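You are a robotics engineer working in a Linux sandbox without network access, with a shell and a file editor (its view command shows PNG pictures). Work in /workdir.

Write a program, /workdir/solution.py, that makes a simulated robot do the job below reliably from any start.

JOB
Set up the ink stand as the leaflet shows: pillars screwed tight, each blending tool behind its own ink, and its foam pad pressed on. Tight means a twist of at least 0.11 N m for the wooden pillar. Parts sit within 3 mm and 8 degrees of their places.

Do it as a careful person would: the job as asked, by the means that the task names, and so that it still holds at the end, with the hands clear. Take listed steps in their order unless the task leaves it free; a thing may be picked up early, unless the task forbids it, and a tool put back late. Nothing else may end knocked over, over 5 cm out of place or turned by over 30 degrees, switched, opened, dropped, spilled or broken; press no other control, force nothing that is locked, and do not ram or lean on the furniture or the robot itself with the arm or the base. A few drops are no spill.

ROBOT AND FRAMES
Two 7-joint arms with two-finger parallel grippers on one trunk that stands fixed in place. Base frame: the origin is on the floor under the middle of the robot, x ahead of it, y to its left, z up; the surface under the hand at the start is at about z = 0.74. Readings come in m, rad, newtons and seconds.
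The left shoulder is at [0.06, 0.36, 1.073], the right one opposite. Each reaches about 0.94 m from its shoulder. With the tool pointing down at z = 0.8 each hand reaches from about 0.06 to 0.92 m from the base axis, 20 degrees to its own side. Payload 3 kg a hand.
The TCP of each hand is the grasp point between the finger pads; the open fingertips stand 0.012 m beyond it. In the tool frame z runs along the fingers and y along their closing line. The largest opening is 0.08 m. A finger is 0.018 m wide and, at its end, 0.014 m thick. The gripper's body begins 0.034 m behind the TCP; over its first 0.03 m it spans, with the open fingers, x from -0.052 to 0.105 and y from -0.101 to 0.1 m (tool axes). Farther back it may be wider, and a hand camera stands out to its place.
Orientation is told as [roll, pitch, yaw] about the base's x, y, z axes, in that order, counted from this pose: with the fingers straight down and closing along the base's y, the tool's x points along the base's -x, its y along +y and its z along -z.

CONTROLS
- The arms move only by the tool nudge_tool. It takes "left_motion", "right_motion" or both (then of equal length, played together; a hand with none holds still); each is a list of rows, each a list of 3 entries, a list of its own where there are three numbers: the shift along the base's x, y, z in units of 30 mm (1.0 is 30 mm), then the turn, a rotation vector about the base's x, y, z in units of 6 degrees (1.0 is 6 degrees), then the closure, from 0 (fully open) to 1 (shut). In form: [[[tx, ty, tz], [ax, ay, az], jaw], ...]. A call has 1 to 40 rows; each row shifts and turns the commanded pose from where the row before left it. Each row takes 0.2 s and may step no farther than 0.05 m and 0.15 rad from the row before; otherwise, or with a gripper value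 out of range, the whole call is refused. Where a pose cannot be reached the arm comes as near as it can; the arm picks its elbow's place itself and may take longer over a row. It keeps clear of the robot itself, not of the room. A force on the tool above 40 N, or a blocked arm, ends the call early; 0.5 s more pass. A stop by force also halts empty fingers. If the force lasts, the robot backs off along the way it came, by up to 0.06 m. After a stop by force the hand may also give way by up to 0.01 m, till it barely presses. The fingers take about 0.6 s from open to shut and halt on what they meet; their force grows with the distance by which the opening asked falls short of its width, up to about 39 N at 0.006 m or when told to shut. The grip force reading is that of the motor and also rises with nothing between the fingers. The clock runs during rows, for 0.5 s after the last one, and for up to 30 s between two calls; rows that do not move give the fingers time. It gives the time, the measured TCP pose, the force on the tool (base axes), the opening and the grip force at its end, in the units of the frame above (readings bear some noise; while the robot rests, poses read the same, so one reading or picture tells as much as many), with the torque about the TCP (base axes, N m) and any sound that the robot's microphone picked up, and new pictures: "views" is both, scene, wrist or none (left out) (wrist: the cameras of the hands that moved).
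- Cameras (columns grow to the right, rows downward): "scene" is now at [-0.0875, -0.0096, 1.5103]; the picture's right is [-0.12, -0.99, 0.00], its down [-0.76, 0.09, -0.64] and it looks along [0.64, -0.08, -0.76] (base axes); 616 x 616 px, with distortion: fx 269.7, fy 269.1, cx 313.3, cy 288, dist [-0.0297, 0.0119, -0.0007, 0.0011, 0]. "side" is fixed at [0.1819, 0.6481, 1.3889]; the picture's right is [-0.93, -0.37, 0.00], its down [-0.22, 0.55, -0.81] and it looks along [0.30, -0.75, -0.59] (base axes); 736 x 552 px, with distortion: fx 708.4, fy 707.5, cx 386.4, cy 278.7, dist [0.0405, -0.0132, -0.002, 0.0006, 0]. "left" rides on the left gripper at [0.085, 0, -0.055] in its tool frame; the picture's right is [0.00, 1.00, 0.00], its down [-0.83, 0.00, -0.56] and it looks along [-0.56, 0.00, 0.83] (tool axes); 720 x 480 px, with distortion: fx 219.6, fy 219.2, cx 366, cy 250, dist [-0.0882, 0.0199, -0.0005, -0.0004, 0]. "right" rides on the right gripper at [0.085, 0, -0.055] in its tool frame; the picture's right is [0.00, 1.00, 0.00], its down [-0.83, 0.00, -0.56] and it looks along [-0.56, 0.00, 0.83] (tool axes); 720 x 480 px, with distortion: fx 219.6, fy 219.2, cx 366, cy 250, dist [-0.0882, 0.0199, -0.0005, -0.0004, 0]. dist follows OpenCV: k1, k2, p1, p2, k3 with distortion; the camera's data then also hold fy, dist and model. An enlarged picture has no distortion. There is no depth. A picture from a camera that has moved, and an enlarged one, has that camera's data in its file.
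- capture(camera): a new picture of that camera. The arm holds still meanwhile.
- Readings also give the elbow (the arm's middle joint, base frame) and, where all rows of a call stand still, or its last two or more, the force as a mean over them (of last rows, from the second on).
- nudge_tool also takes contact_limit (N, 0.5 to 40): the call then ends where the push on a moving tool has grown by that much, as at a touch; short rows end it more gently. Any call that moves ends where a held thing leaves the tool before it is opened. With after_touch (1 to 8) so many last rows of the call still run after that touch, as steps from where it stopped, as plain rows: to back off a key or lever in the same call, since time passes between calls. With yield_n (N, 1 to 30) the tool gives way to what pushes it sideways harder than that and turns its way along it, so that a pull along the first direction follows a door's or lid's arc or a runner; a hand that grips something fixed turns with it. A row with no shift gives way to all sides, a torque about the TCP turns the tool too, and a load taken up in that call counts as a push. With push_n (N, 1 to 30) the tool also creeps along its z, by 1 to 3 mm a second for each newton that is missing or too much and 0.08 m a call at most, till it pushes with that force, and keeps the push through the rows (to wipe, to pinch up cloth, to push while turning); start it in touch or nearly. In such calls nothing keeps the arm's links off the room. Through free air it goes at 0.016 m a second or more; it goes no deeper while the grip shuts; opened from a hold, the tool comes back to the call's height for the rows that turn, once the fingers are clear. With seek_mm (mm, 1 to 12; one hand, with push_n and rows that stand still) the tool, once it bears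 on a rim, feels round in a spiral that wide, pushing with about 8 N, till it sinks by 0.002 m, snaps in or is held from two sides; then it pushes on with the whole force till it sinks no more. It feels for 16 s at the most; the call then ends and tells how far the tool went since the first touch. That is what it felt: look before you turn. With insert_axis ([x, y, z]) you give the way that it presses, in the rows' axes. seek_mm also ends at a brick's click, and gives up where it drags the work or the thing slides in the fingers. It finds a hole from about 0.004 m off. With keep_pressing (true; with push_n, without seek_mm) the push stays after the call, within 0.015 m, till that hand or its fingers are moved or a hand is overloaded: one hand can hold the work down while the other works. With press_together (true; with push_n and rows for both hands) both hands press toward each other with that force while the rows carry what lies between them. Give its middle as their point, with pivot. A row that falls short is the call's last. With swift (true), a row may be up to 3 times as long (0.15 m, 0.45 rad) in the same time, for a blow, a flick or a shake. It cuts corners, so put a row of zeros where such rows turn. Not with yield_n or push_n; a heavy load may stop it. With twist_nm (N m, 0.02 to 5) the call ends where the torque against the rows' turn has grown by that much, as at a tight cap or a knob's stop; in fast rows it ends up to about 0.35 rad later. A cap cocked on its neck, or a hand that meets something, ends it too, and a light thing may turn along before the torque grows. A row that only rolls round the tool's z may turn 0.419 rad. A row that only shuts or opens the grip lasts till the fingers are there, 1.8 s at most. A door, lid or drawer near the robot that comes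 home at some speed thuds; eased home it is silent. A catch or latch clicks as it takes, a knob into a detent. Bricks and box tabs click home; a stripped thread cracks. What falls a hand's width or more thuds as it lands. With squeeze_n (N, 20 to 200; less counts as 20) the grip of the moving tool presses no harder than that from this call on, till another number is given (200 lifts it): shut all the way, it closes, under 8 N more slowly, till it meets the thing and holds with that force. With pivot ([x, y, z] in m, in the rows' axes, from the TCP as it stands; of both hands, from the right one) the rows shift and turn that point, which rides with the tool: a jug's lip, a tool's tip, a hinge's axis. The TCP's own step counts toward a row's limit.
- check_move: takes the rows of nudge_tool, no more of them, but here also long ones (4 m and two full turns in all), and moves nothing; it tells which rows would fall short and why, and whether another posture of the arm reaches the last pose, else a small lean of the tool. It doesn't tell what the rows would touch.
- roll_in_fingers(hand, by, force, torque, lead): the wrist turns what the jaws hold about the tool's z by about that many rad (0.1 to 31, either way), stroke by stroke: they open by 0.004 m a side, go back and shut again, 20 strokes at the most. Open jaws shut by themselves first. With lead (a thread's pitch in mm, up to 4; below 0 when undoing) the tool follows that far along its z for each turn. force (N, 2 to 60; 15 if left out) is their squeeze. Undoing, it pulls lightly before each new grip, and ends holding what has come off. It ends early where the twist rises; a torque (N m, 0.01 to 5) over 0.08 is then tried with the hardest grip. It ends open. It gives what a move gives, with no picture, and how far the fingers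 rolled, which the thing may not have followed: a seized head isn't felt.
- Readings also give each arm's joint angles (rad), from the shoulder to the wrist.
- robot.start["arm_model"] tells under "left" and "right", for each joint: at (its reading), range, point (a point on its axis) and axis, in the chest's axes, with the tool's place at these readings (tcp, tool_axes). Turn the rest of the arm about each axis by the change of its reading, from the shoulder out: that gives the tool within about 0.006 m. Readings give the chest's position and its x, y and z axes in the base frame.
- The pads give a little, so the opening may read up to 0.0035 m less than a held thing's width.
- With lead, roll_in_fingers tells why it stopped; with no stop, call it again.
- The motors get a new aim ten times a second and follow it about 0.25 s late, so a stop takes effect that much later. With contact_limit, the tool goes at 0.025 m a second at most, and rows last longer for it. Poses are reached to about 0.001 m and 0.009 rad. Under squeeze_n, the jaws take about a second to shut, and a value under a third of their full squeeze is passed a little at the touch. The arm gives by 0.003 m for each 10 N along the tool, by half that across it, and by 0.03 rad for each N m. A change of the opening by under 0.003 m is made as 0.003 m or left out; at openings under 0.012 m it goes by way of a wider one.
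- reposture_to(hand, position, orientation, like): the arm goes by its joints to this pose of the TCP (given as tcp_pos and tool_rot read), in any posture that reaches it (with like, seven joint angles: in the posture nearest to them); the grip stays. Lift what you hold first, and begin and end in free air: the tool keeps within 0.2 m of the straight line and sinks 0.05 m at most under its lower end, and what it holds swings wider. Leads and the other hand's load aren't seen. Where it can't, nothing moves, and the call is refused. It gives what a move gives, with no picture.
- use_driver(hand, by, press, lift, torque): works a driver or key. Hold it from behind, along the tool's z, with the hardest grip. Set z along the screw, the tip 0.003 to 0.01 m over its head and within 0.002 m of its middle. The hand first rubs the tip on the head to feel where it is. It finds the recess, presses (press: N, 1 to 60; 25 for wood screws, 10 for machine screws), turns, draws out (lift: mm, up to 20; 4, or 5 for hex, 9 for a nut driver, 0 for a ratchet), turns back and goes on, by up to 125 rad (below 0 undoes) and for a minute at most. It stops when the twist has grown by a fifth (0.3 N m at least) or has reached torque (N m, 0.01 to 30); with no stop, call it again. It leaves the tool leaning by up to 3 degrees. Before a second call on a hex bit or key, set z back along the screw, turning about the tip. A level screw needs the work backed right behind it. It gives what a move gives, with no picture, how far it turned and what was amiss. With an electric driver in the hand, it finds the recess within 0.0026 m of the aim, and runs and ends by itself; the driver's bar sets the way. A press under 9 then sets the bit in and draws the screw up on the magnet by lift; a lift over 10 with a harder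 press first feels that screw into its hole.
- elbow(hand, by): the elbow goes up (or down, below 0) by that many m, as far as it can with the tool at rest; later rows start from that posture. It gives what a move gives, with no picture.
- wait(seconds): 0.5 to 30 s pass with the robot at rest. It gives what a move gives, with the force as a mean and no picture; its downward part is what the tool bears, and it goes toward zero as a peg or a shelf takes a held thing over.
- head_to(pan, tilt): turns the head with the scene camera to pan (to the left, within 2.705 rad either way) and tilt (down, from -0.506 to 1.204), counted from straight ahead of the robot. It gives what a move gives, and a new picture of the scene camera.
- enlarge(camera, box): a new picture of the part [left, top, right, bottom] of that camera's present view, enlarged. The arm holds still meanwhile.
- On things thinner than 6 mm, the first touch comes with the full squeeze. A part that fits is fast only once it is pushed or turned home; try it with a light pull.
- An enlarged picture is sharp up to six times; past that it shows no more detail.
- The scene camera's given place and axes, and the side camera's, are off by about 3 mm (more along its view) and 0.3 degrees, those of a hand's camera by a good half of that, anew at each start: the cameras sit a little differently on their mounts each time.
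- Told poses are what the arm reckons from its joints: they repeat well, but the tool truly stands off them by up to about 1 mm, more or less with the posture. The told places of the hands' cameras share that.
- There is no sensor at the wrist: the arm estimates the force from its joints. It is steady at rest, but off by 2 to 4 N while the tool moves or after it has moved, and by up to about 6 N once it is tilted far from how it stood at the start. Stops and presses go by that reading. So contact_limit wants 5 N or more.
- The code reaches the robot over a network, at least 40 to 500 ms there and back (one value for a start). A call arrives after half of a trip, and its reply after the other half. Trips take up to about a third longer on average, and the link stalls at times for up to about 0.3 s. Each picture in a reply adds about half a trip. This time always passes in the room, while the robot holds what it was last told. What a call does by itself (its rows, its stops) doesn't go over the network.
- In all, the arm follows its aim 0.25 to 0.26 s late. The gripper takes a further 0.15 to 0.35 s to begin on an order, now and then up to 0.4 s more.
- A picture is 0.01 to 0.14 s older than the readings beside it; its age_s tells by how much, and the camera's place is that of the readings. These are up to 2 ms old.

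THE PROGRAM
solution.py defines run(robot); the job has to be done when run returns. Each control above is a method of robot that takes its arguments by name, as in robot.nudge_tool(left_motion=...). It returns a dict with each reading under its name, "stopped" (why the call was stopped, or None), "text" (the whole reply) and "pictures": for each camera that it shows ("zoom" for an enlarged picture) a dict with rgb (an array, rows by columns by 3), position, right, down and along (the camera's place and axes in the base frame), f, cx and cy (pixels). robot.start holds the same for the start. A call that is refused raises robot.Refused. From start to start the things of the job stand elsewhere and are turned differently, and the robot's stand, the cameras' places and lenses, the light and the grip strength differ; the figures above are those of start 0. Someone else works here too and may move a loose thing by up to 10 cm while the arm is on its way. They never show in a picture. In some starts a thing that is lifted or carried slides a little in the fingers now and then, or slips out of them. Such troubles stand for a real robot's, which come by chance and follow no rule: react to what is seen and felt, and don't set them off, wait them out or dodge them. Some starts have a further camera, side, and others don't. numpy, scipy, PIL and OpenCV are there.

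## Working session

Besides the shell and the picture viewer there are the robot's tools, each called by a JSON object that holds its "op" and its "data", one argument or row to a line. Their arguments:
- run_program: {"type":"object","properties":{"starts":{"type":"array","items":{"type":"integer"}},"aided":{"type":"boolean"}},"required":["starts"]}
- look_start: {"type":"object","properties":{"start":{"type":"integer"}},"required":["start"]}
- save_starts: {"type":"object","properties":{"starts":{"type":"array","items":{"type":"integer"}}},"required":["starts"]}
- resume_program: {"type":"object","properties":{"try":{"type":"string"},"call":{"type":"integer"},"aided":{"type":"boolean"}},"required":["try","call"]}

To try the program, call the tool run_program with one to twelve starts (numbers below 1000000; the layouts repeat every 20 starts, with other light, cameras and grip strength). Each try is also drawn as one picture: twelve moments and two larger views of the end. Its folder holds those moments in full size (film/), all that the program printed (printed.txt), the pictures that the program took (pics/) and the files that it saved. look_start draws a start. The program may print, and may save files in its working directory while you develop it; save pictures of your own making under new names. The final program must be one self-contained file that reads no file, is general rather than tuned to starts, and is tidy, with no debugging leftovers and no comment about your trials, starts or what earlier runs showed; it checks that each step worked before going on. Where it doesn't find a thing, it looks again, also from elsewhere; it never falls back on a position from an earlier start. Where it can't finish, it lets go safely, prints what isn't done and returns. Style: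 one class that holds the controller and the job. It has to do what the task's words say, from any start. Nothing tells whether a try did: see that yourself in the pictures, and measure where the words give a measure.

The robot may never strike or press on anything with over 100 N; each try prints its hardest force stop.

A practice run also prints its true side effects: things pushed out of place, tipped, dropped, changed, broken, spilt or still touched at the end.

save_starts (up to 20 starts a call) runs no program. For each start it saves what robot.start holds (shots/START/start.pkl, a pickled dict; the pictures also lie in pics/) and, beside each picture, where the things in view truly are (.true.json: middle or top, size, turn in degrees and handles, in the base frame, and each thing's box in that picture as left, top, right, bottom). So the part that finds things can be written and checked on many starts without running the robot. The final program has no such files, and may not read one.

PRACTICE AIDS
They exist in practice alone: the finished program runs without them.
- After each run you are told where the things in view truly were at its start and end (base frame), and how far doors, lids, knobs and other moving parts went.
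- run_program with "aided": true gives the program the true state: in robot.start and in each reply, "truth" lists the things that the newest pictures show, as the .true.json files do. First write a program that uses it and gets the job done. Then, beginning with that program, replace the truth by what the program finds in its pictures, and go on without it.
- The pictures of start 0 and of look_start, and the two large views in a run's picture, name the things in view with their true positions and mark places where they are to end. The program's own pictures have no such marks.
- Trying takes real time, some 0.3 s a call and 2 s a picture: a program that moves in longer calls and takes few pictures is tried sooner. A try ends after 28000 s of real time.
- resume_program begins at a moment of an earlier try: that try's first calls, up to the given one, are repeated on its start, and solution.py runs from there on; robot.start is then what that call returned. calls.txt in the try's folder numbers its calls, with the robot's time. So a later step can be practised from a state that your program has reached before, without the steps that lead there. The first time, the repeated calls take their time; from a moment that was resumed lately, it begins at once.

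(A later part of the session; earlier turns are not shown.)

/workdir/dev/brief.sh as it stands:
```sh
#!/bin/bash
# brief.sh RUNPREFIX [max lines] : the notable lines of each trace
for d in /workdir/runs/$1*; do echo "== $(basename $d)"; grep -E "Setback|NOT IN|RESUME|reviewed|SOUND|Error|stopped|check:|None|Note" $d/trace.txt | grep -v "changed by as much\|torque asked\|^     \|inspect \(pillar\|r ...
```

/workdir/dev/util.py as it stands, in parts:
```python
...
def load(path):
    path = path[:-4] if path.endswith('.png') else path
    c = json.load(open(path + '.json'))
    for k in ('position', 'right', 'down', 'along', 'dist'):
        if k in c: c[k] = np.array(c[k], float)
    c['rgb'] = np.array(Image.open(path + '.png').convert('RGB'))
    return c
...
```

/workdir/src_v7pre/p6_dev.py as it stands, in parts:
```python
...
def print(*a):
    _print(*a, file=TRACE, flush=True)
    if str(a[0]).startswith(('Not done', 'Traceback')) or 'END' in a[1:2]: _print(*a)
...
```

{"op": "run_program", "data": {
  "starts": [74,79,65,75],
  "aided": true
}}

```text
start 74: the program ran to its end; ended at 1152 s after 642 calls; force stops 0; side effects: none; picture: runs/052_start74/film.png
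truly, at the start (base frame, m): five hole rail middle [0.705, 0.07, 0.764], turned -90.0 degrees; brown ink cube middle [0.461, -0.234, 0.76], turned 79.0 degrees; brown blending tool middle [0.64, 0.325, 0.793], turned -90.0 degrees; brown foam pad middle [0.555, 0.34, 0.755], turned -90.0 degrees; blue ink cube middle [0.476, -0.043, 0.76], turned -176.0 degrees; blue blending tool middle [0.7, 0.3, 0.793], turned -90.0 degrees; blue foam pad middle [0.485, 0.37, 0.755], turned -90.0 degrees; green ink cube middle [0.431, -0.292, 0.756], turned 58.0 degrees; green blending tool middle [0.7, 0.35, 0.793], turned -90.0 degrees; green foam pad middle [0.536, 0.389, 0.755], turned -96.0 degrees; red ink cube middle [0.637, -0.116, 0.76], turned 176.0 degrees; red blending tool middle [0.64, 0.375, 0.793], turned -90.0 degrees; red foam pad middle [0.465, 0.3, 0.755], turned -89.0 degrees; yellow ink cube middle [0.702, -0.29, 0.76], turned -44.0 degrees; yellow blending tool middle [0.7, 0.4, 0.793], turned -90.0 degrees; yellow foam pad middle [0.555, 0.28, 0.755], turned -90.0 degrees
truly, at the end (base frame, m): five hole rail middle [0.605, 0.07, 0.838], turned -90.0 degrees; brown ink cube middle [0.543, 0.158, 0.771], turned 91.0 degrees; brown blending tool middle [0.604, 0.158, 0.824], turned -90.0 degrees; brown foam pad middle [0.604, 0.159, 0.863], turned -136.0 degrees; blue ink cube middle [0.544, 0.113, 0.771], turned -180.0 degrees; blue blending tool middle [0.605, 0.114, 0.824], turned -92.0 degrees; blue foam pad middle [0.605, 0.114, 0.863], turned -98.0 degrees; green ink cube middle [0.543, 0.07, 0.771], turned 90.0 degrees; green blending tool middle [0.605, 0.071, 0.824], turned -93.0 degrees; green foam pad middle [0.605, 0.071, 0.863], turned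 -113.0 degrees; red ink cube middle [0.543, 0.026, 0.771], turned 90.0 degrees; red blending tool middle [0.604, 0.027, 0.824], turned -90.0 degrees; red foam pad middle [0.604, 0.027, 0.863], turned -89.0 degrees; yellow ink cube middle [0.544, -0.019, 0.771], turned -90.0 degrees; yellow blending tool middle [0.605, -0.018, 0.824], turned -94.0 degrees; yellow foam pad middle [0.605, -0.018, 0.863], turned -139.0 degrees
[562 1057s cpu120] END []
[563 1057s cpu120] END true errors {'rail': [1.5], 'cube': [0.0, 1.4, 0.0, 0.0, 1.4], 'tool': [0.1, 1.0, 0.1, 0.1, 0.1], 'pad': [0.1, 1.0, 0.1, 1.0, 1.0]}
[642 1152s cpu122] END green turn [15 15] lift [5 5]; blue turn [14 15] lift [6 6]; brown turn [15 15] lift [6 6]; red turn [15 15] lift [4 4]; yellow turn [11 11] lift [4 4]

start 79: the program ran to its end; ended at 1383 s after 684 calls; force stops 0; side effects: none; picture: runs/052_start79/film.png
truly, at the start (base frame, m): five hole rail middle [0.555, -0.03, 0.764], turned -90.0 degrees; brown ink cube middle [0.469, -0.41, 0.756], turned 90.0 degrees; brown blending tool middle [0.49, 0.225, 0.793], turned -90.0 degrees; brown foam pad middle [0.417, 0.258, 0.755], turned 44.0 degrees; blue ink cube middle [0.305, -0.408, 0.758], turned 144.0 degrees; blue blending tool middle [0.55, 0.2, 0.793], turned -90.0 degrees; blue foam pad middle [0.335, 0.27, 0.755], turned -90.0 degrees; green ink cube middle [0.446, -0.337, 0.76], turned 88.0 degrees; green blending tool middle [0.55, 0.25, 0.793], turned -90.0 degrees; green foam pad middle [0.419, 0.318, 0.755], turned 83.0 degrees; red ink cube middle [0.318, -0.169, 0.76], turned 58.0 degrees; red blending tool middle [0.49, 0.275, 0.793], turned -90.0 degrees; red foam pad middle [0.335, 0.21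, 0.755], turned -90.0 degrees; yellow ink cube middle [0.469, -0.282, 0.76], turned -98.0 degrees; yellow blending tool middle [0.55, 0.3, 0.793], turned -90.0 degrees; yellow foam pad middle [0.415, 0.17, 0.755], turned 26.0 degrees
truly, at the end (base frame, m): five hole rail middle [0.456, -0.03, 0.838], turned -90.0 degrees; brown ink cube middle [0.394, 0.057, 0.771], turned -180.0 degrees; brown blending tool middle [0.455, 0.058, 0.824], turned -89.0 degrees; brown foam pad middle [0.454, 0.057, 0.863], turned 15.0 degrees; blue ink cube middle [0.393, 0.013, 0.771], turned 0.0 degrees; blue blending tool middle [0.455, 0.014, 0.824], turned -90.0 degrees; blue foam pad middle [0.456, 0.015, 0.863], turned -75.0 degrees; green ink cube middle [0.393, -0.03, 0.771], turned 0.0 degrees; green blending tool middle [0.456, -0.031, 0.824], turned -94.0 degrees; green foam pad middle [0.453, -0.031, 0.863], turned 50.0 degrees; red ink cube middle [0.394, -0.075, 0.771], turned -90.0 degrees; red blending tool middle [0.456, -0.074, 0.824], turned -93.0 degrees; red foam pad middle [0.456, -0.074, 0.863], turned -93.0 degrees; yellow ink cube middle [0.394, -0.118, 0.771], turned -90.0 degrees; yellow blending tool middle [0.455, -0.119, 0.824], turned -90.0 degrees; yellow foam pad middle [0.455, -0.119, 0.863], turned -3.0 degrees
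[606 1268s cpu97] END []
[607 1268s cpu97] END true errors {'rail': [1.1], 'cube': [1.4, 1.0, 0.0, 1.4, 1.0], 'tool': [1.0, 1.0, 2.0, 1.0, 1.0], 'pad': [0.1, 1.4, 1.0, 1.0, 0.1]}
[684 1383s cpu99] END blue turn [15 15] lift [5 5]; green turn [ 9 10] lift [5 5]; red turn [12 12] lift [4 4]; brown turn [17 17] lift [5 5]; yellow turn [14 13] lift [5 5]

start 65: the program ran to its end; ended at 1282 s after 679 calls; force stops 0; side effects: none; picture: runs/052_start65/film.png
truly, at the start (base frame, m): five hole rail middle [0.705, -0.08, 0.764], turned -90.0 degrees; brown ink cube middle [0.56, -0.423, 0.76], turned -173.0 degrees; brown blending tool middle [0.64, 0.175, 0.793], turned -90.0 degrees; brown foam pad middle [0.555, 0.19, 0.755], turned -90.0 degrees; blue ink cube middle [0.638, -0.459, 0.757], turned 52.0 degrees; blue blending tool middle [0.7, 0.15, 0.793], turned -90.0 degrees; blue foam pad middle [0.485, 0.22, 0.755], turned -90.0 degrees; green ink cube middle [0.477, -0.189, 0.76], turned -15.0 degrees; green blending tool middle [0.7, 0.2, 0.793], turned -90.0 degrees; green foam pad middle [0.539, 0.247, 0.755], turned -76.0 degrees; red ink cube middle [0.66, -0.356, 0.76], turned 117.0 degrees; red blending tool middle [0.64, 0.225, 0.793], turned -90.0 degrees; red foam pad middle [0.485, 0.16, 0.755], turned -90.0 degrees; yellow ink cube middle [0.491, -0.441, 0.76], turned -71.0 degrees; yellow blending tool middle [0.7, 0.25, 0.793], turned -90.0 degrees; yellow foam pad middle [0.555, 0.13, 0.755], turned -90.0 degrees
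truly, at the end (base frame, m): five hole rail middle [0.606, -0.081, 0.838], turned -90.0 degrees; brown ink cube middle [0.543, 0.007, 0.771], turned 180.0 degrees; brown blending tool middle [0.605, 0.007, 0.824], turned -92.0 degrees; brown foam pad middle [0.605, 0.007, 0.863], turned -141.0 degrees; blue ink cube middle [0.544, -0.036, 0.771], turned 0.0 degrees; blue blending tool middle [0.607, -0.037, 0.824], turned -87.0 degrees; blue foam pad middle [0.605, -0.038, 0.863], turned -95.0 degrees; green ink cube middle [0.544, -0.08, 0.771], turned 0.0 degrees; green blending tool middle [0.606, -0.081, 0.824], turned -87.0 degrees; green foam pad middle [0.607, -0.08, 0.863], turned -71.0 degrees; red ink cube middle [0.543, -0.125, 0.771], turned 91.0 degrees; red blending tool middle [0.605, -0.125, 0.824], turned -72.0 degrees; red foam pad middle [0.606, -0.124, 0.863], turned -89.0 degrees; yellow ink cube middle [0.544, -0.168, 0.771], turned -180.0 degrees; yellow blending tool middle [0.606, -0.17, 0.824], turned -92.0 degrees; yellow foam pad middle [0.606, -0.169, 0.863], turned -136.0 degrees
[607 1183s cpu99] END []
[608 1183s cpu99] END true errors {'rail': [1.5], 'cube': [1.0, 1.0, 1.0, 1.0, 1.0], 'tool': [2.8, 2.2, 2.2, 1.0, 1.0], 'pad': [2.2, 2.0, 1.4, 1.0, 0.1]}
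[679 1282s cpu101] END green turn [26 26] lift [0 0]; blue turn [15  7] lift [5 0]; brown turn [14 14] lift [5 5]; red turn [15 14] lift [6 6]; yellow turn [14 15] lift [4 4]

start 75: the program ran to its end; ended at 1521 s after 853 calls; force stops 0; side effects: none; picture: runs/052_start75/film.png
truly, at the start (base frame, m): five hole rail middle [0.555, 0.02, 0.764], turned -90.0 degrees; brown ink cube middle [0.462, -0.348, 0.76], turned 34.0 degrees; brown blending tool middle [0.49, 0.275, 0.793], turned -90.0 degrees; brown foam pad middle [0.405, 0.29, 0.755], turned -90.0 degrees; blue ink cube middle [0.3, -0.328, 0.76], turned -169.0 degrees; blue blending tool middle [0.55, 0.25, 0.793], turned -90.0 degrees; blue foam pad middle [0.344, 0.313, 0.755], turned -9.0 degrees; green ink cube middle [0.498, -0.182, 0.76], turned -22.0 degrees; green blending tool middle [0.55, 0.3, 0.793], turned -90.0 degrees; green foam pad middle [0.405, 0.35, 0.755], turned -90.0 degrees; red ink cube middle [0.315, -0.102, 0.76], turned -131.0 degrees; red blending tool middle [0.49, 0.325, 0.793], turned -90.0 degrees; red foam pad middle [0.335, 0.26, 0.755], turned -90.0 degrees; yellow ink cube middle [0.41, -0.33, 0.76], turned 94.0 degrees; yellow blending tool middle [0.55, 0.35, 0.793], turned -90.0 degrees; yellow foam pad middle [0.424, 0.211, 0.755], turned 127.0 degrees
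truly, at the end (base frame, m): five hole rail middle [0.456, 0.019, 0.838], turned -90.0 degrees; brown ink cube middle [0.394, 0.108, 0.771], turned -90.0 degrees; brown blending tool middle [0.455, 0.107, 0.824], turned -90.0 degrees; brown foam pad middle [0.455, 0.107, 0.863], turned -135.0 degrees; blue ink cube middle [0.393, 0.064, 0.771], turned -90.0 degrees; blue blending tool middle [0.456, 0.063, 0.824], turned -84.0 degrees; blue foam pad middle [0.456, 0.064, 0.863], turned 10.0 degrees; green ink cube middle [0.394, 0.02, 0.771], turned -90.0 degrees; green blending tool middle [0.455, 0.02, 0.824], turned -90.0 degrees; green foam pad middle [0.456, 0.021, 0.863], turned -105.0 degrees; red ink cube middle [0.393, -0.024, 0.771], turned -90.0 degrees; red blending tool middle [0.456, -0.024, 0.824], turned -96.0 degrees; red foam pad middle [0.457, -0.023, 0.863], turned -75.0 degrees; yellow ink cube middle [0.393, -0.069, 0.771], turned -90.0 degrees; yellow blending tool middle [0.456, -0.068, 0.824], turned -88.0 degrees; yellow foam pad middle [0.455, -0.068, 0.863], turned 99.0 degrees
[776 1427s cpu198] END []
[777 1427s cpu198] END true errors {'rail': [1.1], 'cube': [1.0, 0.0, 1.0, 0.0, 1.0], 'tool': [1.0, 1.4, 0.1, 0.1, 1.0], 'pad': [1.0, 1.0, 1.0, 2.2, 0.1]}
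[853 1521s cpu200] END green turn [14 14] lift [5 5]; blue turn [15 16] lift [4 4]; brown turn [15 14] lift [5 5]; red turn [15 15] lift [5 5]; yellow turn [15 15] lift [5 5]
```

```bash
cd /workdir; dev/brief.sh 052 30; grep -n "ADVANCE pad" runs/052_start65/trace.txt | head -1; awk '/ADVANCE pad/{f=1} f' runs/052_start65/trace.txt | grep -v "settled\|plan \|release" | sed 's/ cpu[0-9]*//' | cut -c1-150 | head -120
```

```text
== 052_start65
  [95] nudge_tool stopped: stopped in row 2 (right hand): it sank and bears again, or is held from two sides [0.6057, 0.0482, 0.8286] [0.644, 0.71, -0
[434 927s] NOT IN PLACE pad [0.3, 1.5, 0.2] 0.0
[525 1061s] NOT IN PLACE pad [0.4, 2.1, 0.2] 0.0
[602 1173s] reviewed [(0.92, 1.1), (0.89, 1.1), (0.94, 1.3), (0.95, 1.3), (0.93, 0.8), (0.95, 1.7), (0.95, 2.3), (0.96, 2.0), (0.96, 1.4), (0.94, 0.5)
  [620] nudge_tool stopped: stopped in row 2 (left hand): the held thing left the tool [0.6057, -0.0804, 0.8743] [0.67, 0.695, 0.01, 1.571, -0.009, 0.
== 052_start74
[557 1048s] reviewed [(0.9, 1.2), (0.9, 1.7), (0.92, 2.4), (0.89, 1.9), (0.86, 2.2), (0.96, 1.6), (0.96, 1.7), (0.96, 1.6), (0.96, 1.1), (0.96, 0.9)]
  [573] nudge_tool stopped: stopped in row 2 (left hand): the held thing left the tool [0.6054, 0.0691, 0.8726] [0.476, 0.471, 0.014, 1.96, -0.01, 0.7
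== 052_start75
  [181] nudge_tool stopped: stopped in row 3 (right hand): the held thing left the tool [0.554, 0.0193, 0.8912] [0.628, 0.452, 0.028, 1.932, -0.019, 0
Setback: stopped in row 3 (right hand): the held thing left the tool
[212 550s] plan rail 0 None
[216 584s] plan rail 0 None
[216 584s] Note PUSH left rail [130.9, 2.3, -3.7] 0.4 by [-33.0, -0.1, 0.0]
Setback: the rail had to be shoved clear
[652 1256s] NOT IN PLACE pad [0.7, 1.5, 0.2] 0.0
[686 1303s] Note LOOSE
[704 1327s] Note LOOSE
[771 1419s] reviewed [(0.92, 1.2), (0.88, 0.8), (0.91, 0.6), (0.92, 1.2), (0.91, 0.5), (0.96, 1.0), (0.96, 0.5), (0.95, 0.8), (0.96, 1.0), (0.96, 0.8)
== 052_start79
  [97] nudge_tool stopped: stopped in row 2 (right hand): it sank and bears again, or is held from two sides [0.4559, 0.0985, 0.8293] [0.846, 0.529, 0
[603 1262s] reviewed [(0.88, 0.3), (0.9, 0.3), (0.9, 2.1), (0.83, 1.1), (0.87, 1.6), (0.95, 1.7), (0.93, 1.7), (0.96, 1.7), (0.92, 1.5), (0.96, 0.9)]
  [635] nudge_tool stopped: stopped in row 2 (left hand): the held thing left the tool [0.4548, -0.0297, 0.8732] [0.763, 0.323, 0.016, 2.204, -0.007, 
  [649] nudge_tool stopped: stopped in row 2 (left hand): the held thing left the tool [0.4559, -0.074, 0.8737] [0.81, 0.394, 0.023, 2.086, -0.024, 0.
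  [674] nudge_tool stopped: stopped in row 2 (left hand): the held thing left the tool [0.4554, -0.1184, 0.8731] [0.833, 0.475, 0.049, 1.955, -0.028, 
168:[374 836s cpu70] ADVANCE pad
[374 836s] ADVANCE pad
[378 845s] inspect pad 0.95 121 [538.9, 247.1, 755.6] tilt 0.0 yaw 0.0 | green err [-0.1, 0.1, 0.6] t0
[386 858s] held pad [0.76 0.78] open 0.0205 change [0.2, -0.1, 1.8] [-0.0, -0.2, -0.0] | green err [-0.0, -0.4, -0.3] t0
[386 858s] seat shift [-0.0, -0.2, 0.0, -0.0, 0.0, -0.0] q 0.97
[395 868s] inspect pad 0.96 124 [604.8, -79.1, 863.4] tilt 0.0 yaw 0.0 | green err [-0.2, 0.9, 0.4] t0
[395 868s] IN PLACE pad [0.1, 0.8, 0.4] 0.0
  [399] pushed [0.6054, -0.0799, 0.8802] [-2.9, 2.1, 10.7] [-3.85, 3.02, 9.68]
  [400] pushed [0.6053, -0.0799, 0.8803] [-1.6, 1.0, 6.9] [-1.54, 0.98, 7.06]
[403 881s] inspect pad 0.97 123 [605.1, -79.5, 863.4] tilt 0.0 yaw 0.0 | green err [-0.9, 0.5, 0.4] t0
[409 890s] inspect pad 0.9 116 [608.9, -80.2, 863.5] tilt 0.0 yaw -0.0 | green err [-0.1, -0.2, 0.5] t3
[411 892s] inspect pad 0.9 120 [607.4, -79.4, 863.5] tilt 0.0 yaw -0.0 | green err [0.4, 0.6, 0.5] t0
[414 896s] holds
[415 896s] inspect pad 0.95 124 [605.4, -79.5, 863.4] tilt 0.0 yaw 0.0 | green err [-0.6, 0.5, 0.4] t0
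[415 896s] IN PLACE pad [0.7, -0.2, 0.5] 0.0
[415 896s] ADVANCE pad
[419 906s] inspect pad 0.94 221 [484.9, 220.0, 755.6] tilt 0.0 yaw -0.0 | blue err [-0.1, -0.0, 0.6] t0
[427 919s] held pad [0.62 0.75] open 0.0205 change [0.1, 0.0, 0.3] [0.1, -1.6, 0.0] | blue err [0.2, -0.7, -0.6] t0
[427 919s] seat shift [1.3, -0.4, 0.0, 0.0, 0.0, 0.0] q 0.95
[434 927s] inspect pad 0.96 220 [606.1, -34.7, 863.2] tilt 0.0 yaw -0.0 | blue err [0.1, 0.3, 0.2] t0
[434 927s] NOT IN PLACE pad [0.3, 1.5, 0.2] 0.0
[434 927s] ADVANCE pad
[436 930s] inspect pad 0.95 220 [606.1, -34.8, 863.3] tilt 0.0 yaw -0.0 | blue err [0.1, 0.2, 0.3] t0
[442 939s] held pad [0.78 0.8 ] open 0.0204 change [0.1, 0.0, -0.3] [0.0, -0.2, -0.0] | blue err [0.0, 0.2, 1.3] t0
[442 939s] seat shift [1.9, -0.2, 0.0, -0.0, 0.0, -0.0] q 0.93
[451 949s] inspect pad 0.96 220 [606.0, -35.8, 863.3] tilt 0.0 yaw 0.0 | blue err [-0.0, 0.2, 0.3] t0
[451 949s] IN PLACE pad [-0.5, 0.1, 0.3] 0.0
  [455] pushed [0.6065, -0.0361, 0.8801] [-2.6, 0.9, 9.9] [-3.54, 1.93, 9.86]
  [456] pushed [0.6051, -0.0356, 0.8802] [0.6, -0.8, 6.5] [0.68, -0.86, 7.16]
[459 962s] inspect pad 0.96 220 [605.0, -36.0, 863.3] tilt 0.0 yaw -0.0 | blue err [-0.0, 0.0, 0.3] t0
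[463 967s] inspect pad 0.9 219 [608.1, -35.8, 864.2] tilt 2.7 yaw -0.0 | blue err [0.1, 0.2, 0.2] t4
[465 969s] inspect pad 0.92 219 [606.3, -35.8, 863.3] tilt 0.0 yaw -0.0 | blue err [0.3, 0.2, 0.3] t0
[468 974s] holds
[469 974s] inspect pad 0.96 220 [604.3, -35.8, 863.3] tilt 0.0 yaw 0.0 | blue err [0.3, 0.2, 0.3] t0
[469 974s] IN PLACE pad [0.0, -0.2, 0.3] 0.0
[469 974s] ADVANCE pad
[473 983s] inspect pad 0.94 25 [554.7, 190.3, 755.6] tilt 0.0 yaw 0.0 | brown err [-0.3, 0.3, 0.6] t0
[481 996s] held pad [0.75 0.75] open 0.0204 change [0.1, 0.1, 2.7] [-0.1, 0.0, -0.2] | brown err [-0.3, 0.1, 0.9] t0
[481 996s] seat shift [1.4, -0.5, 0.0, 0.0, 0.0, -0.0] q 0.96
[486 1002s] inspect pad 0.95 24 [606.5, 7.8, 863.2] tilt 0.0 yaw 0.0 | brown err [-0.5, -0.2, 0.2] t0
[486 1002s] IN PLACE pad [0.6, 0.0, 0.2] 0.0
  [490] pushed [0.6073, 0.0073, 0.8803] [-4.1, 3.4, 10.5] [-4.43, 3.57, 9.72]
  [491] pushed [0.6051, 0.0078, 0.8803] [-1.7, 1.1, 7.0] [-1.03, 1.05, 6.72]
[494 1014s] inspect pad 0.96 24 [604.9, 8.2, 863.3] tilt 0.0 yaw 0.0 | brown err [-0.1, 0.2, 0.3] t0
[500 1023s] inspect pad 0.91 24 [608.6, 8.1, 863.4] tilt 0.0 yaw -0.0 | brown err [-0.4, 0.1, 0.4] t2
[502 1025s] inspect pad 0.9 25 [607.4, 8.3, 863.4] tilt 0.0 yaw -0.0 | brown err [0.4, 0.3, 0.4] t0
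[505 1030s] holds
[506 1030s] inspect pad 0.95 23 [605.1, 7.4, 863.3] tilt 0.0 yaw -0.0 | brown err [0.1, 0.4, 0.3] t0
[506 1030s] IN PLACE pad [0.4, -0.9, 0.4] 0.0
[506 1030s] ADVANCE pad
[510 1039s] inspect pad 0.92 1 [484.9, 160.2, 755.6] tilt 0.0 yaw 0.0 | red err [-0.1, 0.2, 0.6] t0
[518 1053s] held pad [0.78 0.8 ] open 0.0202 change [0.2, 0.1, -0.3] [0.1, -0.3, 0.0] | red err [-0.1, -0.1, 0.3] t0
[518 1053s] seat shift [0.8, -1.2, 0.0, 0.0, 0.0, 0.0] q 0.95
[525 1061s] inspect pad 0.96 0 [605.9, -122.8, 863.3] tilt 0.0 yaw -0.0 | red err [-0.1, 0.2, 0.3] t0
[525 1061s] NOT IN PLACE pad [0.4, 2.1, 0.2] 0.0
[525 1061s] ADVANCE pad
[527 1064s] inspect pad 0.96 0 [605.8, -122.6, 863.3] tilt 0.0 yaw -0.0 | red err [-0.2, 0.4, 0.3] t0
[533 1073s] held pad [0.78 0.81] open 0.0204 change [0.1, 0.1, -0.2] [-0.1, -0.2, -0.1] | red err [0.4, 0.6, 0.4] t0
[533 1073s] seat shift [0.0, 0.0, 0.0, 0.0, -0.0, -0.0] q 0.17
[538 1079s] inspect pad 0.97 0 [604.5, -123.6, 863.3] tilt 0.0 yaw 0.0 | red err [-0.5, 0.4, 0.3] t0
[538 1079s] IN PLACE pad [-0.3, 0.1, 0.3] 0.0
  [542] pushed [0.6052, -0.1243, 0.8802] [-3.4, 2.2, 10.4] [-3.72, 2.5, 9.91]
  [543] pushed [0.6049, -0.1241, 0.8803] [-1.2, 0.6, 7.3] [-0.99, 0.1, 7.17]
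[546 1092s] inspect pad 0.96 0 [605.1, -124.0, 863.3] tilt 0.0 yaw -0.0 | red err [0.1, 0.0, 0.3] t0
[550 1098s] inspect pad 0.9 2 [609.2, -124.2, 863.7] tilt 2.5 yaw -0.0 | red err [0.2, -0.2, 0.7] t3
[552 1100s] inspect pad 0.92 4 [608.0, -124.0, 863.3] tilt 0.0 yaw -0.0 | red err [0.0, -0.0, 0.3] t0
[555 1104s] holds
[556 1104s] inspect pad 0.96 0 [605.2, -123.7, 863.3] tilt 0.0 yaw -0.0 | red err [0.2, 0.3, 0.3] t0
[556 1104s] IN PLACE pad [0.6, -0.1, 0.3] 0.0
[556 1104s] ADVANCE pad
[560 1114s] inspect pad 0.95 45 [554.8, 130.4, 755.6] tilt 0.0 yaw 0.0 | yellow err [-0.2, 0.4, 0.6] t0
[569 1130s] held pad [0.8  0.83] open 0.0204 change [0.1, 0.0, -0.1] [0.0, -0.3, 0.0] | yellow err [-0.2, -0.1, 0.4] t0
[569 1130s] seat shift [-0.0, -1.5, 0.0, 0.0, 0.0, -0.0] q 0.97
[574 1136s] inspect pad 0.96 46 [605.5, -168.4, 862.9] tilt 0.0 yaw 0.0 | yellow err [-0.5, 0.6, -0.1] t0
[574 1136s] IN PLACE pad [0.7, 0.8, -0.1] 0.0
  [578] pushed [0.6066, -0.1689, 0.8801] [-3.6, 2.8, 10.8] [-3.7, 2.79, 9.54]
  [579] pushed [0.6057, -0.1679, 0.8801] [0.4, -1.2, 7.3] [0.68, -1.55, 7.28]
[582 1148s] inspect pad 0.97 46 [605.1, -168.0, 862.9] tilt 0.0 yaw 0.0 | yellow err [0.1, 0.0, -0.1] t0
[588 1157s] inspect pad 0.92 45 [608.8, -168.5, 863.7] tilt 3.2 yaw -0.0 | yellow err [-0.2, -0.5, -0.3] t4
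[590 1159s] inspect pad 0.93 44 [607.6, -167.8, 863.0] tilt 0.0 yaw -0.0 | yellow err [0.6, 0.2, -0.0] t0
[593 1164s] holds
[594 1164s] inspect pad 0.95 46 [605.3, -168.1, 863.0] tilt 0.0 yaw -0.0 | yellow err [0.3, -0.1, -0.0] t0
[594 1164s] IN PLACE pad [0.1, -0.7, -0.0] 0.0
[594 1164s] REVIEW
[602 1173s] reviewed [(0.92, 1.1), (0.89, 1.1), (0.94, 1.3), (0.95, 1.3), (0.93, 0.8), (0.95, 1.7), (0.95, 2.3), (0.96, 2.0), (0.96, 1.4), (0.94, 0.5)
[607 1183s] END []
[608 1183s] END true errors {'rail': [1.5], 'cube': [1.0, 1.0, 1.0, 1.0, 1.0], 'tool': [2.8, 2.2, 2.2, 1.0, 1.0], 'pad': [2.2, 2.0, 1.4, 1.0, 0.1]}
[614 1195s] inspect pad 0.97 123 [605.9, -80.2, 863.4] tilt 0.0 yaw 0.0 | green err [-0.1, 0.8, 0.4] t0
  [620] nudge_tool stopped: stopped in row 2 (left hand): the held thing left the tool [0.6057, -0.0804, 0.8743] [0.67, 0.695, 0.01, 1.571, -0.009, 0.
[629 1215s] inspect pad 0.96 220 [605.3, -37.5, 863.2] tilt 0.0 yaw 0.0 | blue err [-0.7, 0.5, 0.2] t0
[641 1230s] inspect pad 0.96 24 [605.9, 6.9, 863.3] tilt 0.0 yaw -0.0 | brown err [-0.1, -0.1, 0.3] t0
[654 1247s] inspect pad 0.96 1 [606.0, -124.2, 863.3] tilt 0.0 yaw -0.0 | red err [-0.0, 0.8, 0.3] t0
[666 1262s] inspect pad 0.96 46 [604.8, -168.2, 862.9] tilt 0.0 yaw 0.0 | yellow err [-0.2, -0.2, -0.1] t0
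[679 1282s] END green turn [26 26] lift [0 0]; blue turn [15  7] lift [5 0]; brown turn [14 14] lift [5 5]; red turn [15 14] lift [6 6]; yellow turn [
```

```bash
cd /workdir && cat > dev/t_hist.py <<'EOF'
"""t_hist.py RUN: true offsets of rail/tools/pads from nominal at each look during the pad stage"""
import sys,pickle,numpy as np,glob
for d in sorted(glob.glob(f'/workdir/runs/{sys.argv[1]}')):
    log,states=pickle.load(open(d+'/log.pkl','rb'))
    keys=sorted(log); T0=log[keys[0]]['truth']
    rail0=np.array([t for n,t in T0.items() if 'rail' in n][0]['centre']); P=rail0+[-.1,0,0]
    names='brown blue green red yellow'.split(); Y=dict(zip(names,(.088,.044,0,-.044,-.088)))
    last=None; print(d)
    for k in keys:
        T=log[k]['truth']
        def off(n,y): 
            c=np.array(T[n]['centre']); e=np.round((c[:2]-P[:2]-[0,y])*1000).astype(int)
            return f'{e[0]:2d},{e[1]:2d}' if np.abs(e).max()<9 else '  .  '
        if not any(n.endswith('pad') and T[n]['centre'][2]>.85 for n in T): continue
        row=' rail '+off('five hole rail',0)+f" y{T['five hole rail']['yaw']:.0f} | "+' | '.join(off(n+' blending tool',Y[n])+' / '+off(n+' foam pad',Y[n]) for n in names)
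        if row!=last: print(k,row)
        last=row
EOF
python dev/t_hist.py 052_start65; python -c "
import pickle
log,_=pickle.load(open('/workdir/runs/052_start65/log.pkl','rb')); k=sorted(log)[-1]
for n,t in log[k]['truth'].items():
    if 'blue' in n or 'rail' in n: print(n,t)"
```

```text
/workdir/runs/052_start65
386  rail  0, 0 y-90 |  0, 0 /   .   |  0, 0 /   .   |  0, 0 /  0, 1 | -1, 0 /   .   | -1, 0 /   .  
395  rail  0,-1 y-90 |  0, 0 /   .   |  0,-1 /   .   |  0,-1 /  0, 0 | -1,-1 /   .   | -1,-1 /   .  
403  rail  0,-1 y-90 |  0,-1 /   .   |  0,-1 /   .   |  0,-1 /  1, 0 | -1,-1 /   .   | -1,-1 /   .  
409  rail  1,-1 y-90 |  1,-1 /   .   |  1,-1 /   .   |  1,-1 /  4, 0 |  1,-1 /   .   |  1,-1 /   .  
411  rail  1,-1 y-90 |  1,-1 /   .   |  1,-1 /   .   |  2,-1 /  2, 0 |  1,-1 /   .   |  1,-1 /   .  
415  rail  1,-1 y-90 |  1,-1 /   .   |  1,-1 /   .   |  0,-1 /  1, 0 |  1,-1 /   .   |  1,-1 /   .  
427  rail  1,-1 y-90 |  1,-1 /   .   |  1,-1 / -1, 2 |  0,-1 /  1, 0 |  1,-1 /   .   |  1,-1 /   .  
434  rail  1,-1 y-90 |  1,-1 /   .   |  1,-1 /  1, 1 |  0,-1 /  1, 0 |  1,-1 /   .   |  1,-1 /   .  
442  rail  1,-1 y-90 |  1,-1 /   .   |  2, 0 / -1, 0 |  0,-1 /  1, 0 |  1,-1 /   .   |  1,-1 /   .  
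451  rail  1,-1 y-90 |  1,-1 /   .   |  2, 0 /  1, 0 |  0,-1 /  1, 0 |  1,-1 /   .   |  1,-1 /   .  
459  rail  1,-1 y-90 |  1,-1 /   .   |  1, 0 /  0, 0 |  0,-1 /  1, 0 |  1,-1 /   .   |  1,-1 /   .  
463  rail  1,-1 y-90 |  1,-1 /   .   |  1, 0 /  3, 0 |  0,-1 /  1, 0 |  1,-1 /   .   |  1,-1 /   .  
465  rail  1,-1 y-90 |  1,-1 /   .   |  2, 0 /  1, 0 |  0,-1 /  1, 0 |  1,-1 /   .   |  1,-1 /   .  
469  rail  1,-1 y-90 |  1,-1 /   .   |  0, 0 / -1, 0 |  0,-1 /  1, 0 |  1,-1 /   .   |  1,-1 /   .  
481  rail  1,-1 y-90 |  1,-1 /  0, 1 |  0, 0 / -1, 0 |  0,-1 /  1, 0 |  1,-1 /   .   |  1,-1 /   .  
486  rail  1,-1 y-90 |  1,-1 /  2, 0 |  0, 0 / -1, 0 |  0,-1 /  1, 0 |  1,-1 /   .   |  1,-1 /   .  
494  rail  1,-1 y-90 |  0,-1 /  0, 0 |  0, 0 / -1, 0 |  0,-1 /  1, 0 |  1,-1 /   .   |  1,-1 /   .  
500  rail  1,-1 y-90 |  2,-1 /  4, 0 |  0, 0 /  0, 0 |  0,-1 /  1, 0 |  1,-1 /   .   |  1,-1 /   .  
502  rail  1,-1 y-90 |  2,-1 /  2, 0 |  0, 0 / -1, 0 |  0,-1 /  1, 0 |  1,-1 /   .   |  1,-1 /   .  
506  rail  1,-1 y-90 |  0,-1 /  0,-1 |  0, 0 / -1, 0 |  0,-1 /  0, 0 |  1,-1 /   .   |  1,-1 /   .  
518  rail  1,-1 y-90 |  0,-1 /  0,-1 |  0, 0 / -1, 0 |  0,-1 /  0, 0 |  1,-1 /  0, 1 |  1,-1 /   .  
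525  rail  1, 0 y-90 |  1,-1 /  2,-1 |  0,-1 /  0,-1 |  0,-1 /  1, 0 |  0, 0 /  1, 1 |  1,-1 /   .  
533  rail  1, 0 y-90 |  1,-1 /  2,-1 |  0,-1 /  0,-1 |  0,-1 /  1, 0 |  0,-1 /  0, 0 |  1,-1 /   .  
538  rail  0, 0 y-90 |  0,-1 /  1,-1 |  0,-1 / -1,-2 | -1,-1 /  0, 0 | -1,-1 /  0, 0 |  0,-1 /   .  
546  rail  0,-1 y-90 |  1,-1 /  1,-1 |  0,-1 / -1,-2 |  0,-1 /  0, 0 | -1,-1 /  0, 0 |  0,-1 /   .  
550  rail  1,-1 y-90 |  2,-1 /  2,-1 |  1,-1 /  0,-2 |  1,-2 /  1, 0 |  1,-1 /  4, 0 |  1,-1 /   .  
552  rail  1,-1 y-90 |  2,-1 /  2,-1 |  1,-1 /  0,-2 |  1,-2 /  1, 0 |  2,-1 /  3, 0 |  1,-1 /   .  
556  rail  0,-1 y-90 |  2,-2 /  2,-1 |  1,-2 /  0,-2 |  0,-2 /  1, 0 | -1,-1 /  0, 0 |  0,-1 /   .  
569  rail  0,-1 y-90 |  2,-2 /  2,-1 |  1,-2 /  0,-2 |  0,-2 /  1, 0 | -1,-1 /  0, 0 |  0,-1 /  0, 1
574  rail  0,-1 y-90 |  2,-2 /  2,-1 |  1,-2 /  0,-2 |  0,-2 /  1,-1 | -1,-1 /  0, 0 |  1,-2 /  1,-1
582  rail  0,-1 y-90 |  2,-2 /  2,-1 |  1,-2 /  0,-2 |  0,-2 /  1,-1 | -1,-1 /  0, 0 |  0,-1 /  0, 0
588  rail  1,-1 y-90 |  2,-2 /  2,-1 |  1,-2 /  0,-2 |  1,-2 /  1,-1 |  0,-1 /  1, 0 |  1,-1 /  4, 0
590  rail  1,-1 y-90 |  2,-2 /  2,-1 |  1,-2 /  0,-2 |  1,-2 /  1,-1 |  0,-1 /  1, 0 |  2,-1 /  2, 0
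594  rail  1,-1 y-90 |  2,-2 /  2,-1 |  1,-2 /  0,-2 |  1,-2 /  1,-1 |  0,-1 /  1, 0 |  0,-1 /  0, 0
629  rail  1,-1 y-90 |  0,-2 /  1,-1 |  2,-2 /  1,-2 |  1,-1 /  2, 0 |  0,-2 /  1,-1 |  0,-1 /  0, 0
641  rail  1,-1 y-90 |  1,-2 /  1,-1 |  2,-1 /  0,-2 |  2,-1 /  2, 0 |  0,-1 /  1,-1 |  0,-1 /  0, 0
654  rail  1,-1 y-90 |  0,-1 /  0,-1 |  2,-1 /  0,-2 |  1,-1 /  2, 0 |  0,-2 /  1,-1 |  0,-1 /  0, 0
666  rail  1,-1 y-90 |  0,-1 /  0,-1 |  2,-1 /  0,-2 |  1,-1 /  2, 0 |  0,-1 /  1, 0 |  0,-1 /  0, 0
five hole rail {'name': 'five hole rail', 'centre': [0.606, -0.081, 0.838], 'size': [0.284, 0.04, 0.008], 'yaw': -90.0, 'tilt': 0, 'foot_top_z': [0.834, 0.842]}
blue ink cube {'name': 'blue ink cube', 'centre': [0.544, -0.036, 0.771], 'size': [0.032, 0.032, 0.02], 'yaw': 0.0, 'tilt': 0, 'foot_top_z': [0.761, 0.781]}
blue blending tool {'name': 'blue blending tool', 'centre': [0.607, -0.037, 0.824], 'size': [0.03, 0.03, 0.067], 'yaw': -87.0, 'tilt': 0, 'foot_top_z': [0.79, 0.857]}
blue foam pad {'name': 'blue foam pad', 'centre': [0.605, -0.038, 0.863], 'size': [0.03, 0.03, 0.011], 'yaw': -95.0, 'tilt': 0, 'foot_top_z': [0.857, 0.868]}
```

```bash
cd /workdir && for r in 052_start74 052_start79 052_start75; do python dev/t_hist.py $r | awk 'NR==1 || NR%3==0'; done; awk '/ADVANCE pad/{f=1} f' runs/052_start75/trace.txt | grep -v "settled\|plan \|release" | sed 's/ cpu[0-9]*//' | cut -c1-130 | awk -F'[][ ]' '{n=$2+0; if (n==0) n=$4+0; if (n>=640 && n<=730) print}'
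```

```text
/workdir/runs/052_start74
381  rail  0,-1 y-90 | -1, 0 /   .   | -1, 0 /   .   |  0, 0 /  0, 0 | -1,-1 /   .   | -1,-1 /   .  
397  rail  1,-1 y-90 |  0, 0 /   .   |  0, 0 /   .   |  1, 0 /  1, 0 |  0,-1 /   .   |  0,-1 /   .  
418  rail  0,-1 y-90 |  0, 0 /   .   |  0, 0 / -1,-1 |  0, 0 /  0, 0 |  0,-1 /   .   |  0,-1 /   .  
432  rail  1,-1 y-90 |  1, 0 /   .   |  2, 0 /  1,-1 |  0, 0 /  0, 0 |  0,-1 /   .   |  0,-1 /   .  
455  rail  1,-1 y-90 |  1, 0 /  0, 0 |  0, 0 /  0,-1 |  0, 0 /  0, 0 |  0,-1 /   .   |  0,-1 /   .  
471  rail  1,-1 y-90 |  2, 0 /  1, 0 |  0,-1 /  0,-1 |  0, 0 /  0, 0 |  0,-1 /   .   |  0,-1 /   .  
500  rail  1,-1 y-90 |  0, 0 / -1, 0 |  0, 0 /  0,-1 |  0, 0 /  0, 0 |  0, 0 /  0, 1 |  0,-1 /   .  
510  rail  1,-1 y-90 |  0, 0 / -1, 0 |  0, 0 /  0,-1 |  0, 0 /  0, 0 |  0, 0 /  0, 1 |  0,-1 /   .  
537  rail  1,-1 y-90 |  0, 0 /  0, 0 |  0,-1 /  0,-1 |  0, 0 /  0, 0 |  0, 0 /  0, 1 |  0, 0 /  0,-1
549  rail  1,-1 y-90 |  0, 0 /  0, 0 |  0,-1 /  0,-1 |  0, 0 /  0, 0 |  0, 0 /  0, 1 |  0, 0 /  0,-1
613  rail  0, 0 y-90 | -1, 0 / -1, 1 |  0, 0 /  0, 0 |  0, 1 /  0, 1 | -1, 1 / -1, 1 |  0, 0 / -1, 0
/workdir/runs/052_start79
426  rail  0, 0 y-90 | -1, 0 /   .   |  0, 0 /  0, 1 |  0, 0 /   .   |  0,-1 /   .   |  0, 0 /   .  
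438  rail  1, 0 y-90 |  1, 0 /   .   |  0, 1 /  0, 1 |  1, 0 /   .   |  1,-1 /   .   |  0, 0 /   .  
474  rail  1, 0 y-90 |  1, 0 /   .   |  0, 1 /  1, 1 |  2, 0 /  2, 0 |  1,-1 /   .   |  1, 0 /   .  
497  rail  1, 0 y-90 |  1, 0 /   .   |  0, 1 /  1, 1 |  2, 0 / -1, 0 |  1,-1 /  1,-1 |  1, 0 /   .  
511  rail  1, 0 y-90 |  1, 0 /   .   |  0, 1 /  1, 1 |  2, 0 / -1, 0 |  2, 0 /  2, 0 |  1, 0 /   .  
549  rail  1, 0 y-90 |  2, 0 /  3, 0 |  0, 1 /  1, 1 |  2, 0 / -1, 0 |  1, 0 /  1, 0 |  1, 0 /   .  
567  rail  1, 0 y-90 |  1, 1 /  0, 0 |  0, 1 /  1, 1 |  2, 0 / -1, 0 |  1, 0 /  1, 0 |  1, 0 /  0, 0
589  rail  1, 0 y-90 |  1, 0 /  0, 0 |  0, 1 /  1, 1 |  2, 0 / -1, 0 |  1, 0 /  1, 0 |  2,-1 /  4, 0
627  rail  1, 0 y-90 |  1, 0 /  0, 0 |  1, 1 /  1, 1 |  2, 0 / -1, 0 |  1, 0 /  1, 0 |  0,-1 /  0, 0
/workdir/runs/052_start75
512  rail  1, 0 y-90 |  0, 0 /   .   |  1, 0 /   .   |  1, 0 /  1, 0 |  0, 0 /   .   |  1, 0 /   .  
528  rail  1,-1 y-90 |  0, 0 /   .   |  1, 0 /   .   |  2, 0 /  2, 0 |  1,-1 /   .   |  1,-1 /   .  
560  rail  1,-1 y-90 |  0, 0 /   .   |  1, 0 /  1, 1 |  0, 0 /  0, 0 |  1,-1 /   .   |  1,-1 /   .  
576  rail  1, 0 y-90 |  0, 0 /   .   |  2,-1 /  2, 0 |  0, 0 /  0, 0 |  1, 0 /   .   |  2, 0 /   .  
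607  rail  1, 0 y-90 |  0, 0 /  0, 0 |  1,-1 /  1, 0 |  0, 0 /  0, 0 |  1, 0 /   .   |  2, 0 /   .  
623  rail  1,-1 y-90 |  2,-1 /  2, 0 |  1,-1 /  1, 0 |  0, 0 /  1, 0 |  1,-1 /   .   |  2,-1 /   .  
652  rail  1,-1 y-90 |  0,-1 /  0,-1 |  1,-1 /  1, 0 |  0, 0 /  1, 0 |  0, 0 /  2, 1 |  2,-1 /   .  
675  rail  0,-1 y-90 |  0,-1 /  0,-1 |  0,-1 /  0, 0 | -1, 0 /  0, 0 | -1, 0 /  1, 1 |  0,-1 /   .  
687  rail  0,-1 y-90 |  0,-1 /  0,-1 |  0,-1 /  0,-1 | -1, 0 /  0, 0 | -1, 0 /  1, 1 |  0,-1 /   .  
701  rail  1,-1 y-90 |  0,-1 /  0,-1 |  1,-1 /  1, 0 |  0, 0 /  0, 0 |  2, 0 /  3, 1 |  1, 0 /   .  
717  rail  1, 0 y-90 |  0,-1 /  0,-1 |  1,-1 /  1, 0 |  0, 0 /  1, 0 |  1, 0 /  5, 1 |  2, 0 /   .  
736  rail  0,-1 y-90 |  0,-1 /  0,-1 |  1,-1 /  0, 0 |  0, 0 /  0, 0 | -1, 0 /  1, 1 |  0, 0 / -1, 0
757  rail  1, 0 y-90 |  0,-1 /  0,-1 |  1,-1 /  1, 0 |  0, 0 /  1, 0 |  0, 0 /  2, 1 |  1, 0 /  3, 0
797  rail  1, 0 y-90 |  0,-1 /  0,-1 |  1,-1 /  1, 0 |  0, 0 /  0, 1 |  0, 0 /  2, 1 |  1, 0 /  0, 0
839  rail  1,-1 y-90 |  0,-1 /  0,-1 |  1,-1 /  1, 0 |  0, 0 /  1, 1 |  1, 0 /  2, 1 |  1, 0 /  0, 0
[646 1250s] held pad [0.87 0.87] open 0.0212 change [0.1, -0.0, -0.5] [-0.1, -0.0, -0.2] | red err [-1.5, -1.2, 0.5] t0
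[646 1250s] seat shift [1.0, -0.3, 0.0, -0.0, 0.0, -0.0] q 0.98
[652 1256s] inspect pad 0.95 1 [455.9, -23.3, 862.5] tilt 0.0 yaw -0.0 | red err [-1.1, -0.3, -0.5] t0
[652 1256s] NOT IN PLACE pad [0.7, 1.5, 0.2] 0.0
[652 1256s] ADVANCE pad
[654 1260s] inspect pad 0.96 1 [455.8, -23.6, 862.5] tilt 0.0 yaw -0.0 | red err [-1.2, -0.6, -0.5] t0
[660 1269s] held pad [0.88 0.88] open 0.0212 change [-0.1, 0.2, -0.8] [0.1, 0.1, 0.1] | red err [-1.7, -1.1, 0.5] t0
[660 1269s] seat shift [0.0, 0.0, 0.0, 0.0, 0.0, -0.0] q 0.29
[667 1277s] inspect pad 0.96 0 [454.5, -23.9, 862.4] tilt 0.0 yaw -0.0 | red err [-1.5, -0.9, -0.6] t0
[667 1277s] IN PLACE pad [0.4, 0.6, 0.2] 0.0
  [671] pushed [0.4549, -0.0238, 0.8794] [-2.1, -1.6, 12.2] [-2.67, -1.47, 10.7]
  [672] pushed [0.4547, -0.024, 0.8795] [-0.8, 1.5, 7.4] [-0.68, 1.55, 7.13]
[675 1289s] inspect pad 0.97 1 [454.6, -23.4, 862.5] tilt 0.0 yaw -0.0 | red err [-1.4, -0.4, -0.5] t0
[681 1297s] inspect pad 0.89 2 [458.7, -23.7, 862.6] tilt 0.0 yaw 0.0 | red err [-0.3, -0.7, -0.4] t2
[683 1299s] inspect pad 0.91 3 [457.7, -24.1, 862.5] tilt 0.0 yaw 0.0 | red err [-0.3, -1.1, -0.5] t0
[686 1303s] Note LOOSE
[687 1303s] inspect pad 0.93 1 [454.7, -23.8, 862.5] tilt 0.0 yaw -0.0 | red err [-1.3, -0.8, -0.5] t0
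[687 1303s] IN PLACE pad [0.4, 0.4, 0.3] 0.0
  [691] pushed [0.4556, -0.0231, 0.8793] [-3.6, -4.6, 15.5] [-4.01, -5.02, 14.56]
  [692] pushed [0.4546, -0.024, 0.8795] [0.5, -1.0, 6.7] [1.17, -0.21, 7.15]
[695 1315s] inspect pad 0.94 1 [454.8, -23.8, 862.5] tilt 0.0 yaw 0.0 | red err [-1.2, -0.8, -0.5] t0
[699 1320s] inspect pad 0.91 3 [458.3, -23.8, 862.6] tilt 0.0 yaw 0.0 | red err [-0.7, -0.8, -0.4] t2
[701 1322s] inspect pad 0.9 2 [457.3, -24.1, 862.5] tilt 0.0 yaw 0.0 | red err [-0.7, -1.1, -0.5] t0
[704 1327s] Note LOOSE
[705 1327s] inspect pad 0.94 1 [455.0, -23.8, 862.5] tilt 0.0 yaw -0.0 | red err [-1.0, -0.8, -0.5] t0
[705 1327s] IN PLACE pad [0.6, 0.4, 0.3] 0.0
  [709] pushed [0.4556, -0.023, 0.8791] [-3.0, -3.4, 21.0] [-3.33, -4.07, 18.16]
  [710] pushed [0.4548, -0.0239, 0.8795] [1.4, -0.3, 7.5] [2.29, 0.85, 7.16]
[713 1339s] inspect pad 0.94 1 [455.4, -24.0, 862.5] tilt 0.0 yaw -0.0 | red err [-0.6, -1.0, -0.5] t0
[717 1344s] inspect pad 0.9 2 [458.8, -23.6, 862.6] tilt 0.0 yaw 0.0 | red err [-1.2, -0.6, -0.4] t3
[719 1346s] inspect pad 0.91 2 [457.6, -24.3, 862.5] tilt 0.0 yaw 0.0 | red err [-1.4, -1.3, -0.5] t0
[722 1350s] holds
[723 1350s] inspect pad 0.95 1 [454.8, -23.7, 862.5] tilt 0.0 yaw -0.0 | red err [-1.2, -0.7, -0.5] t0
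[723 1350s] IN PLACE pad [0.5, 0.4, 0.3] 0.0
[723 1350s] ADVANCE pad
[727 1361s] inspect pad 0.98 46 [423.7, 210.3, 755.3] tilt 0.0 yaw 0.0 | yellow err [-0.3, -0.7, 0.3] t0
```

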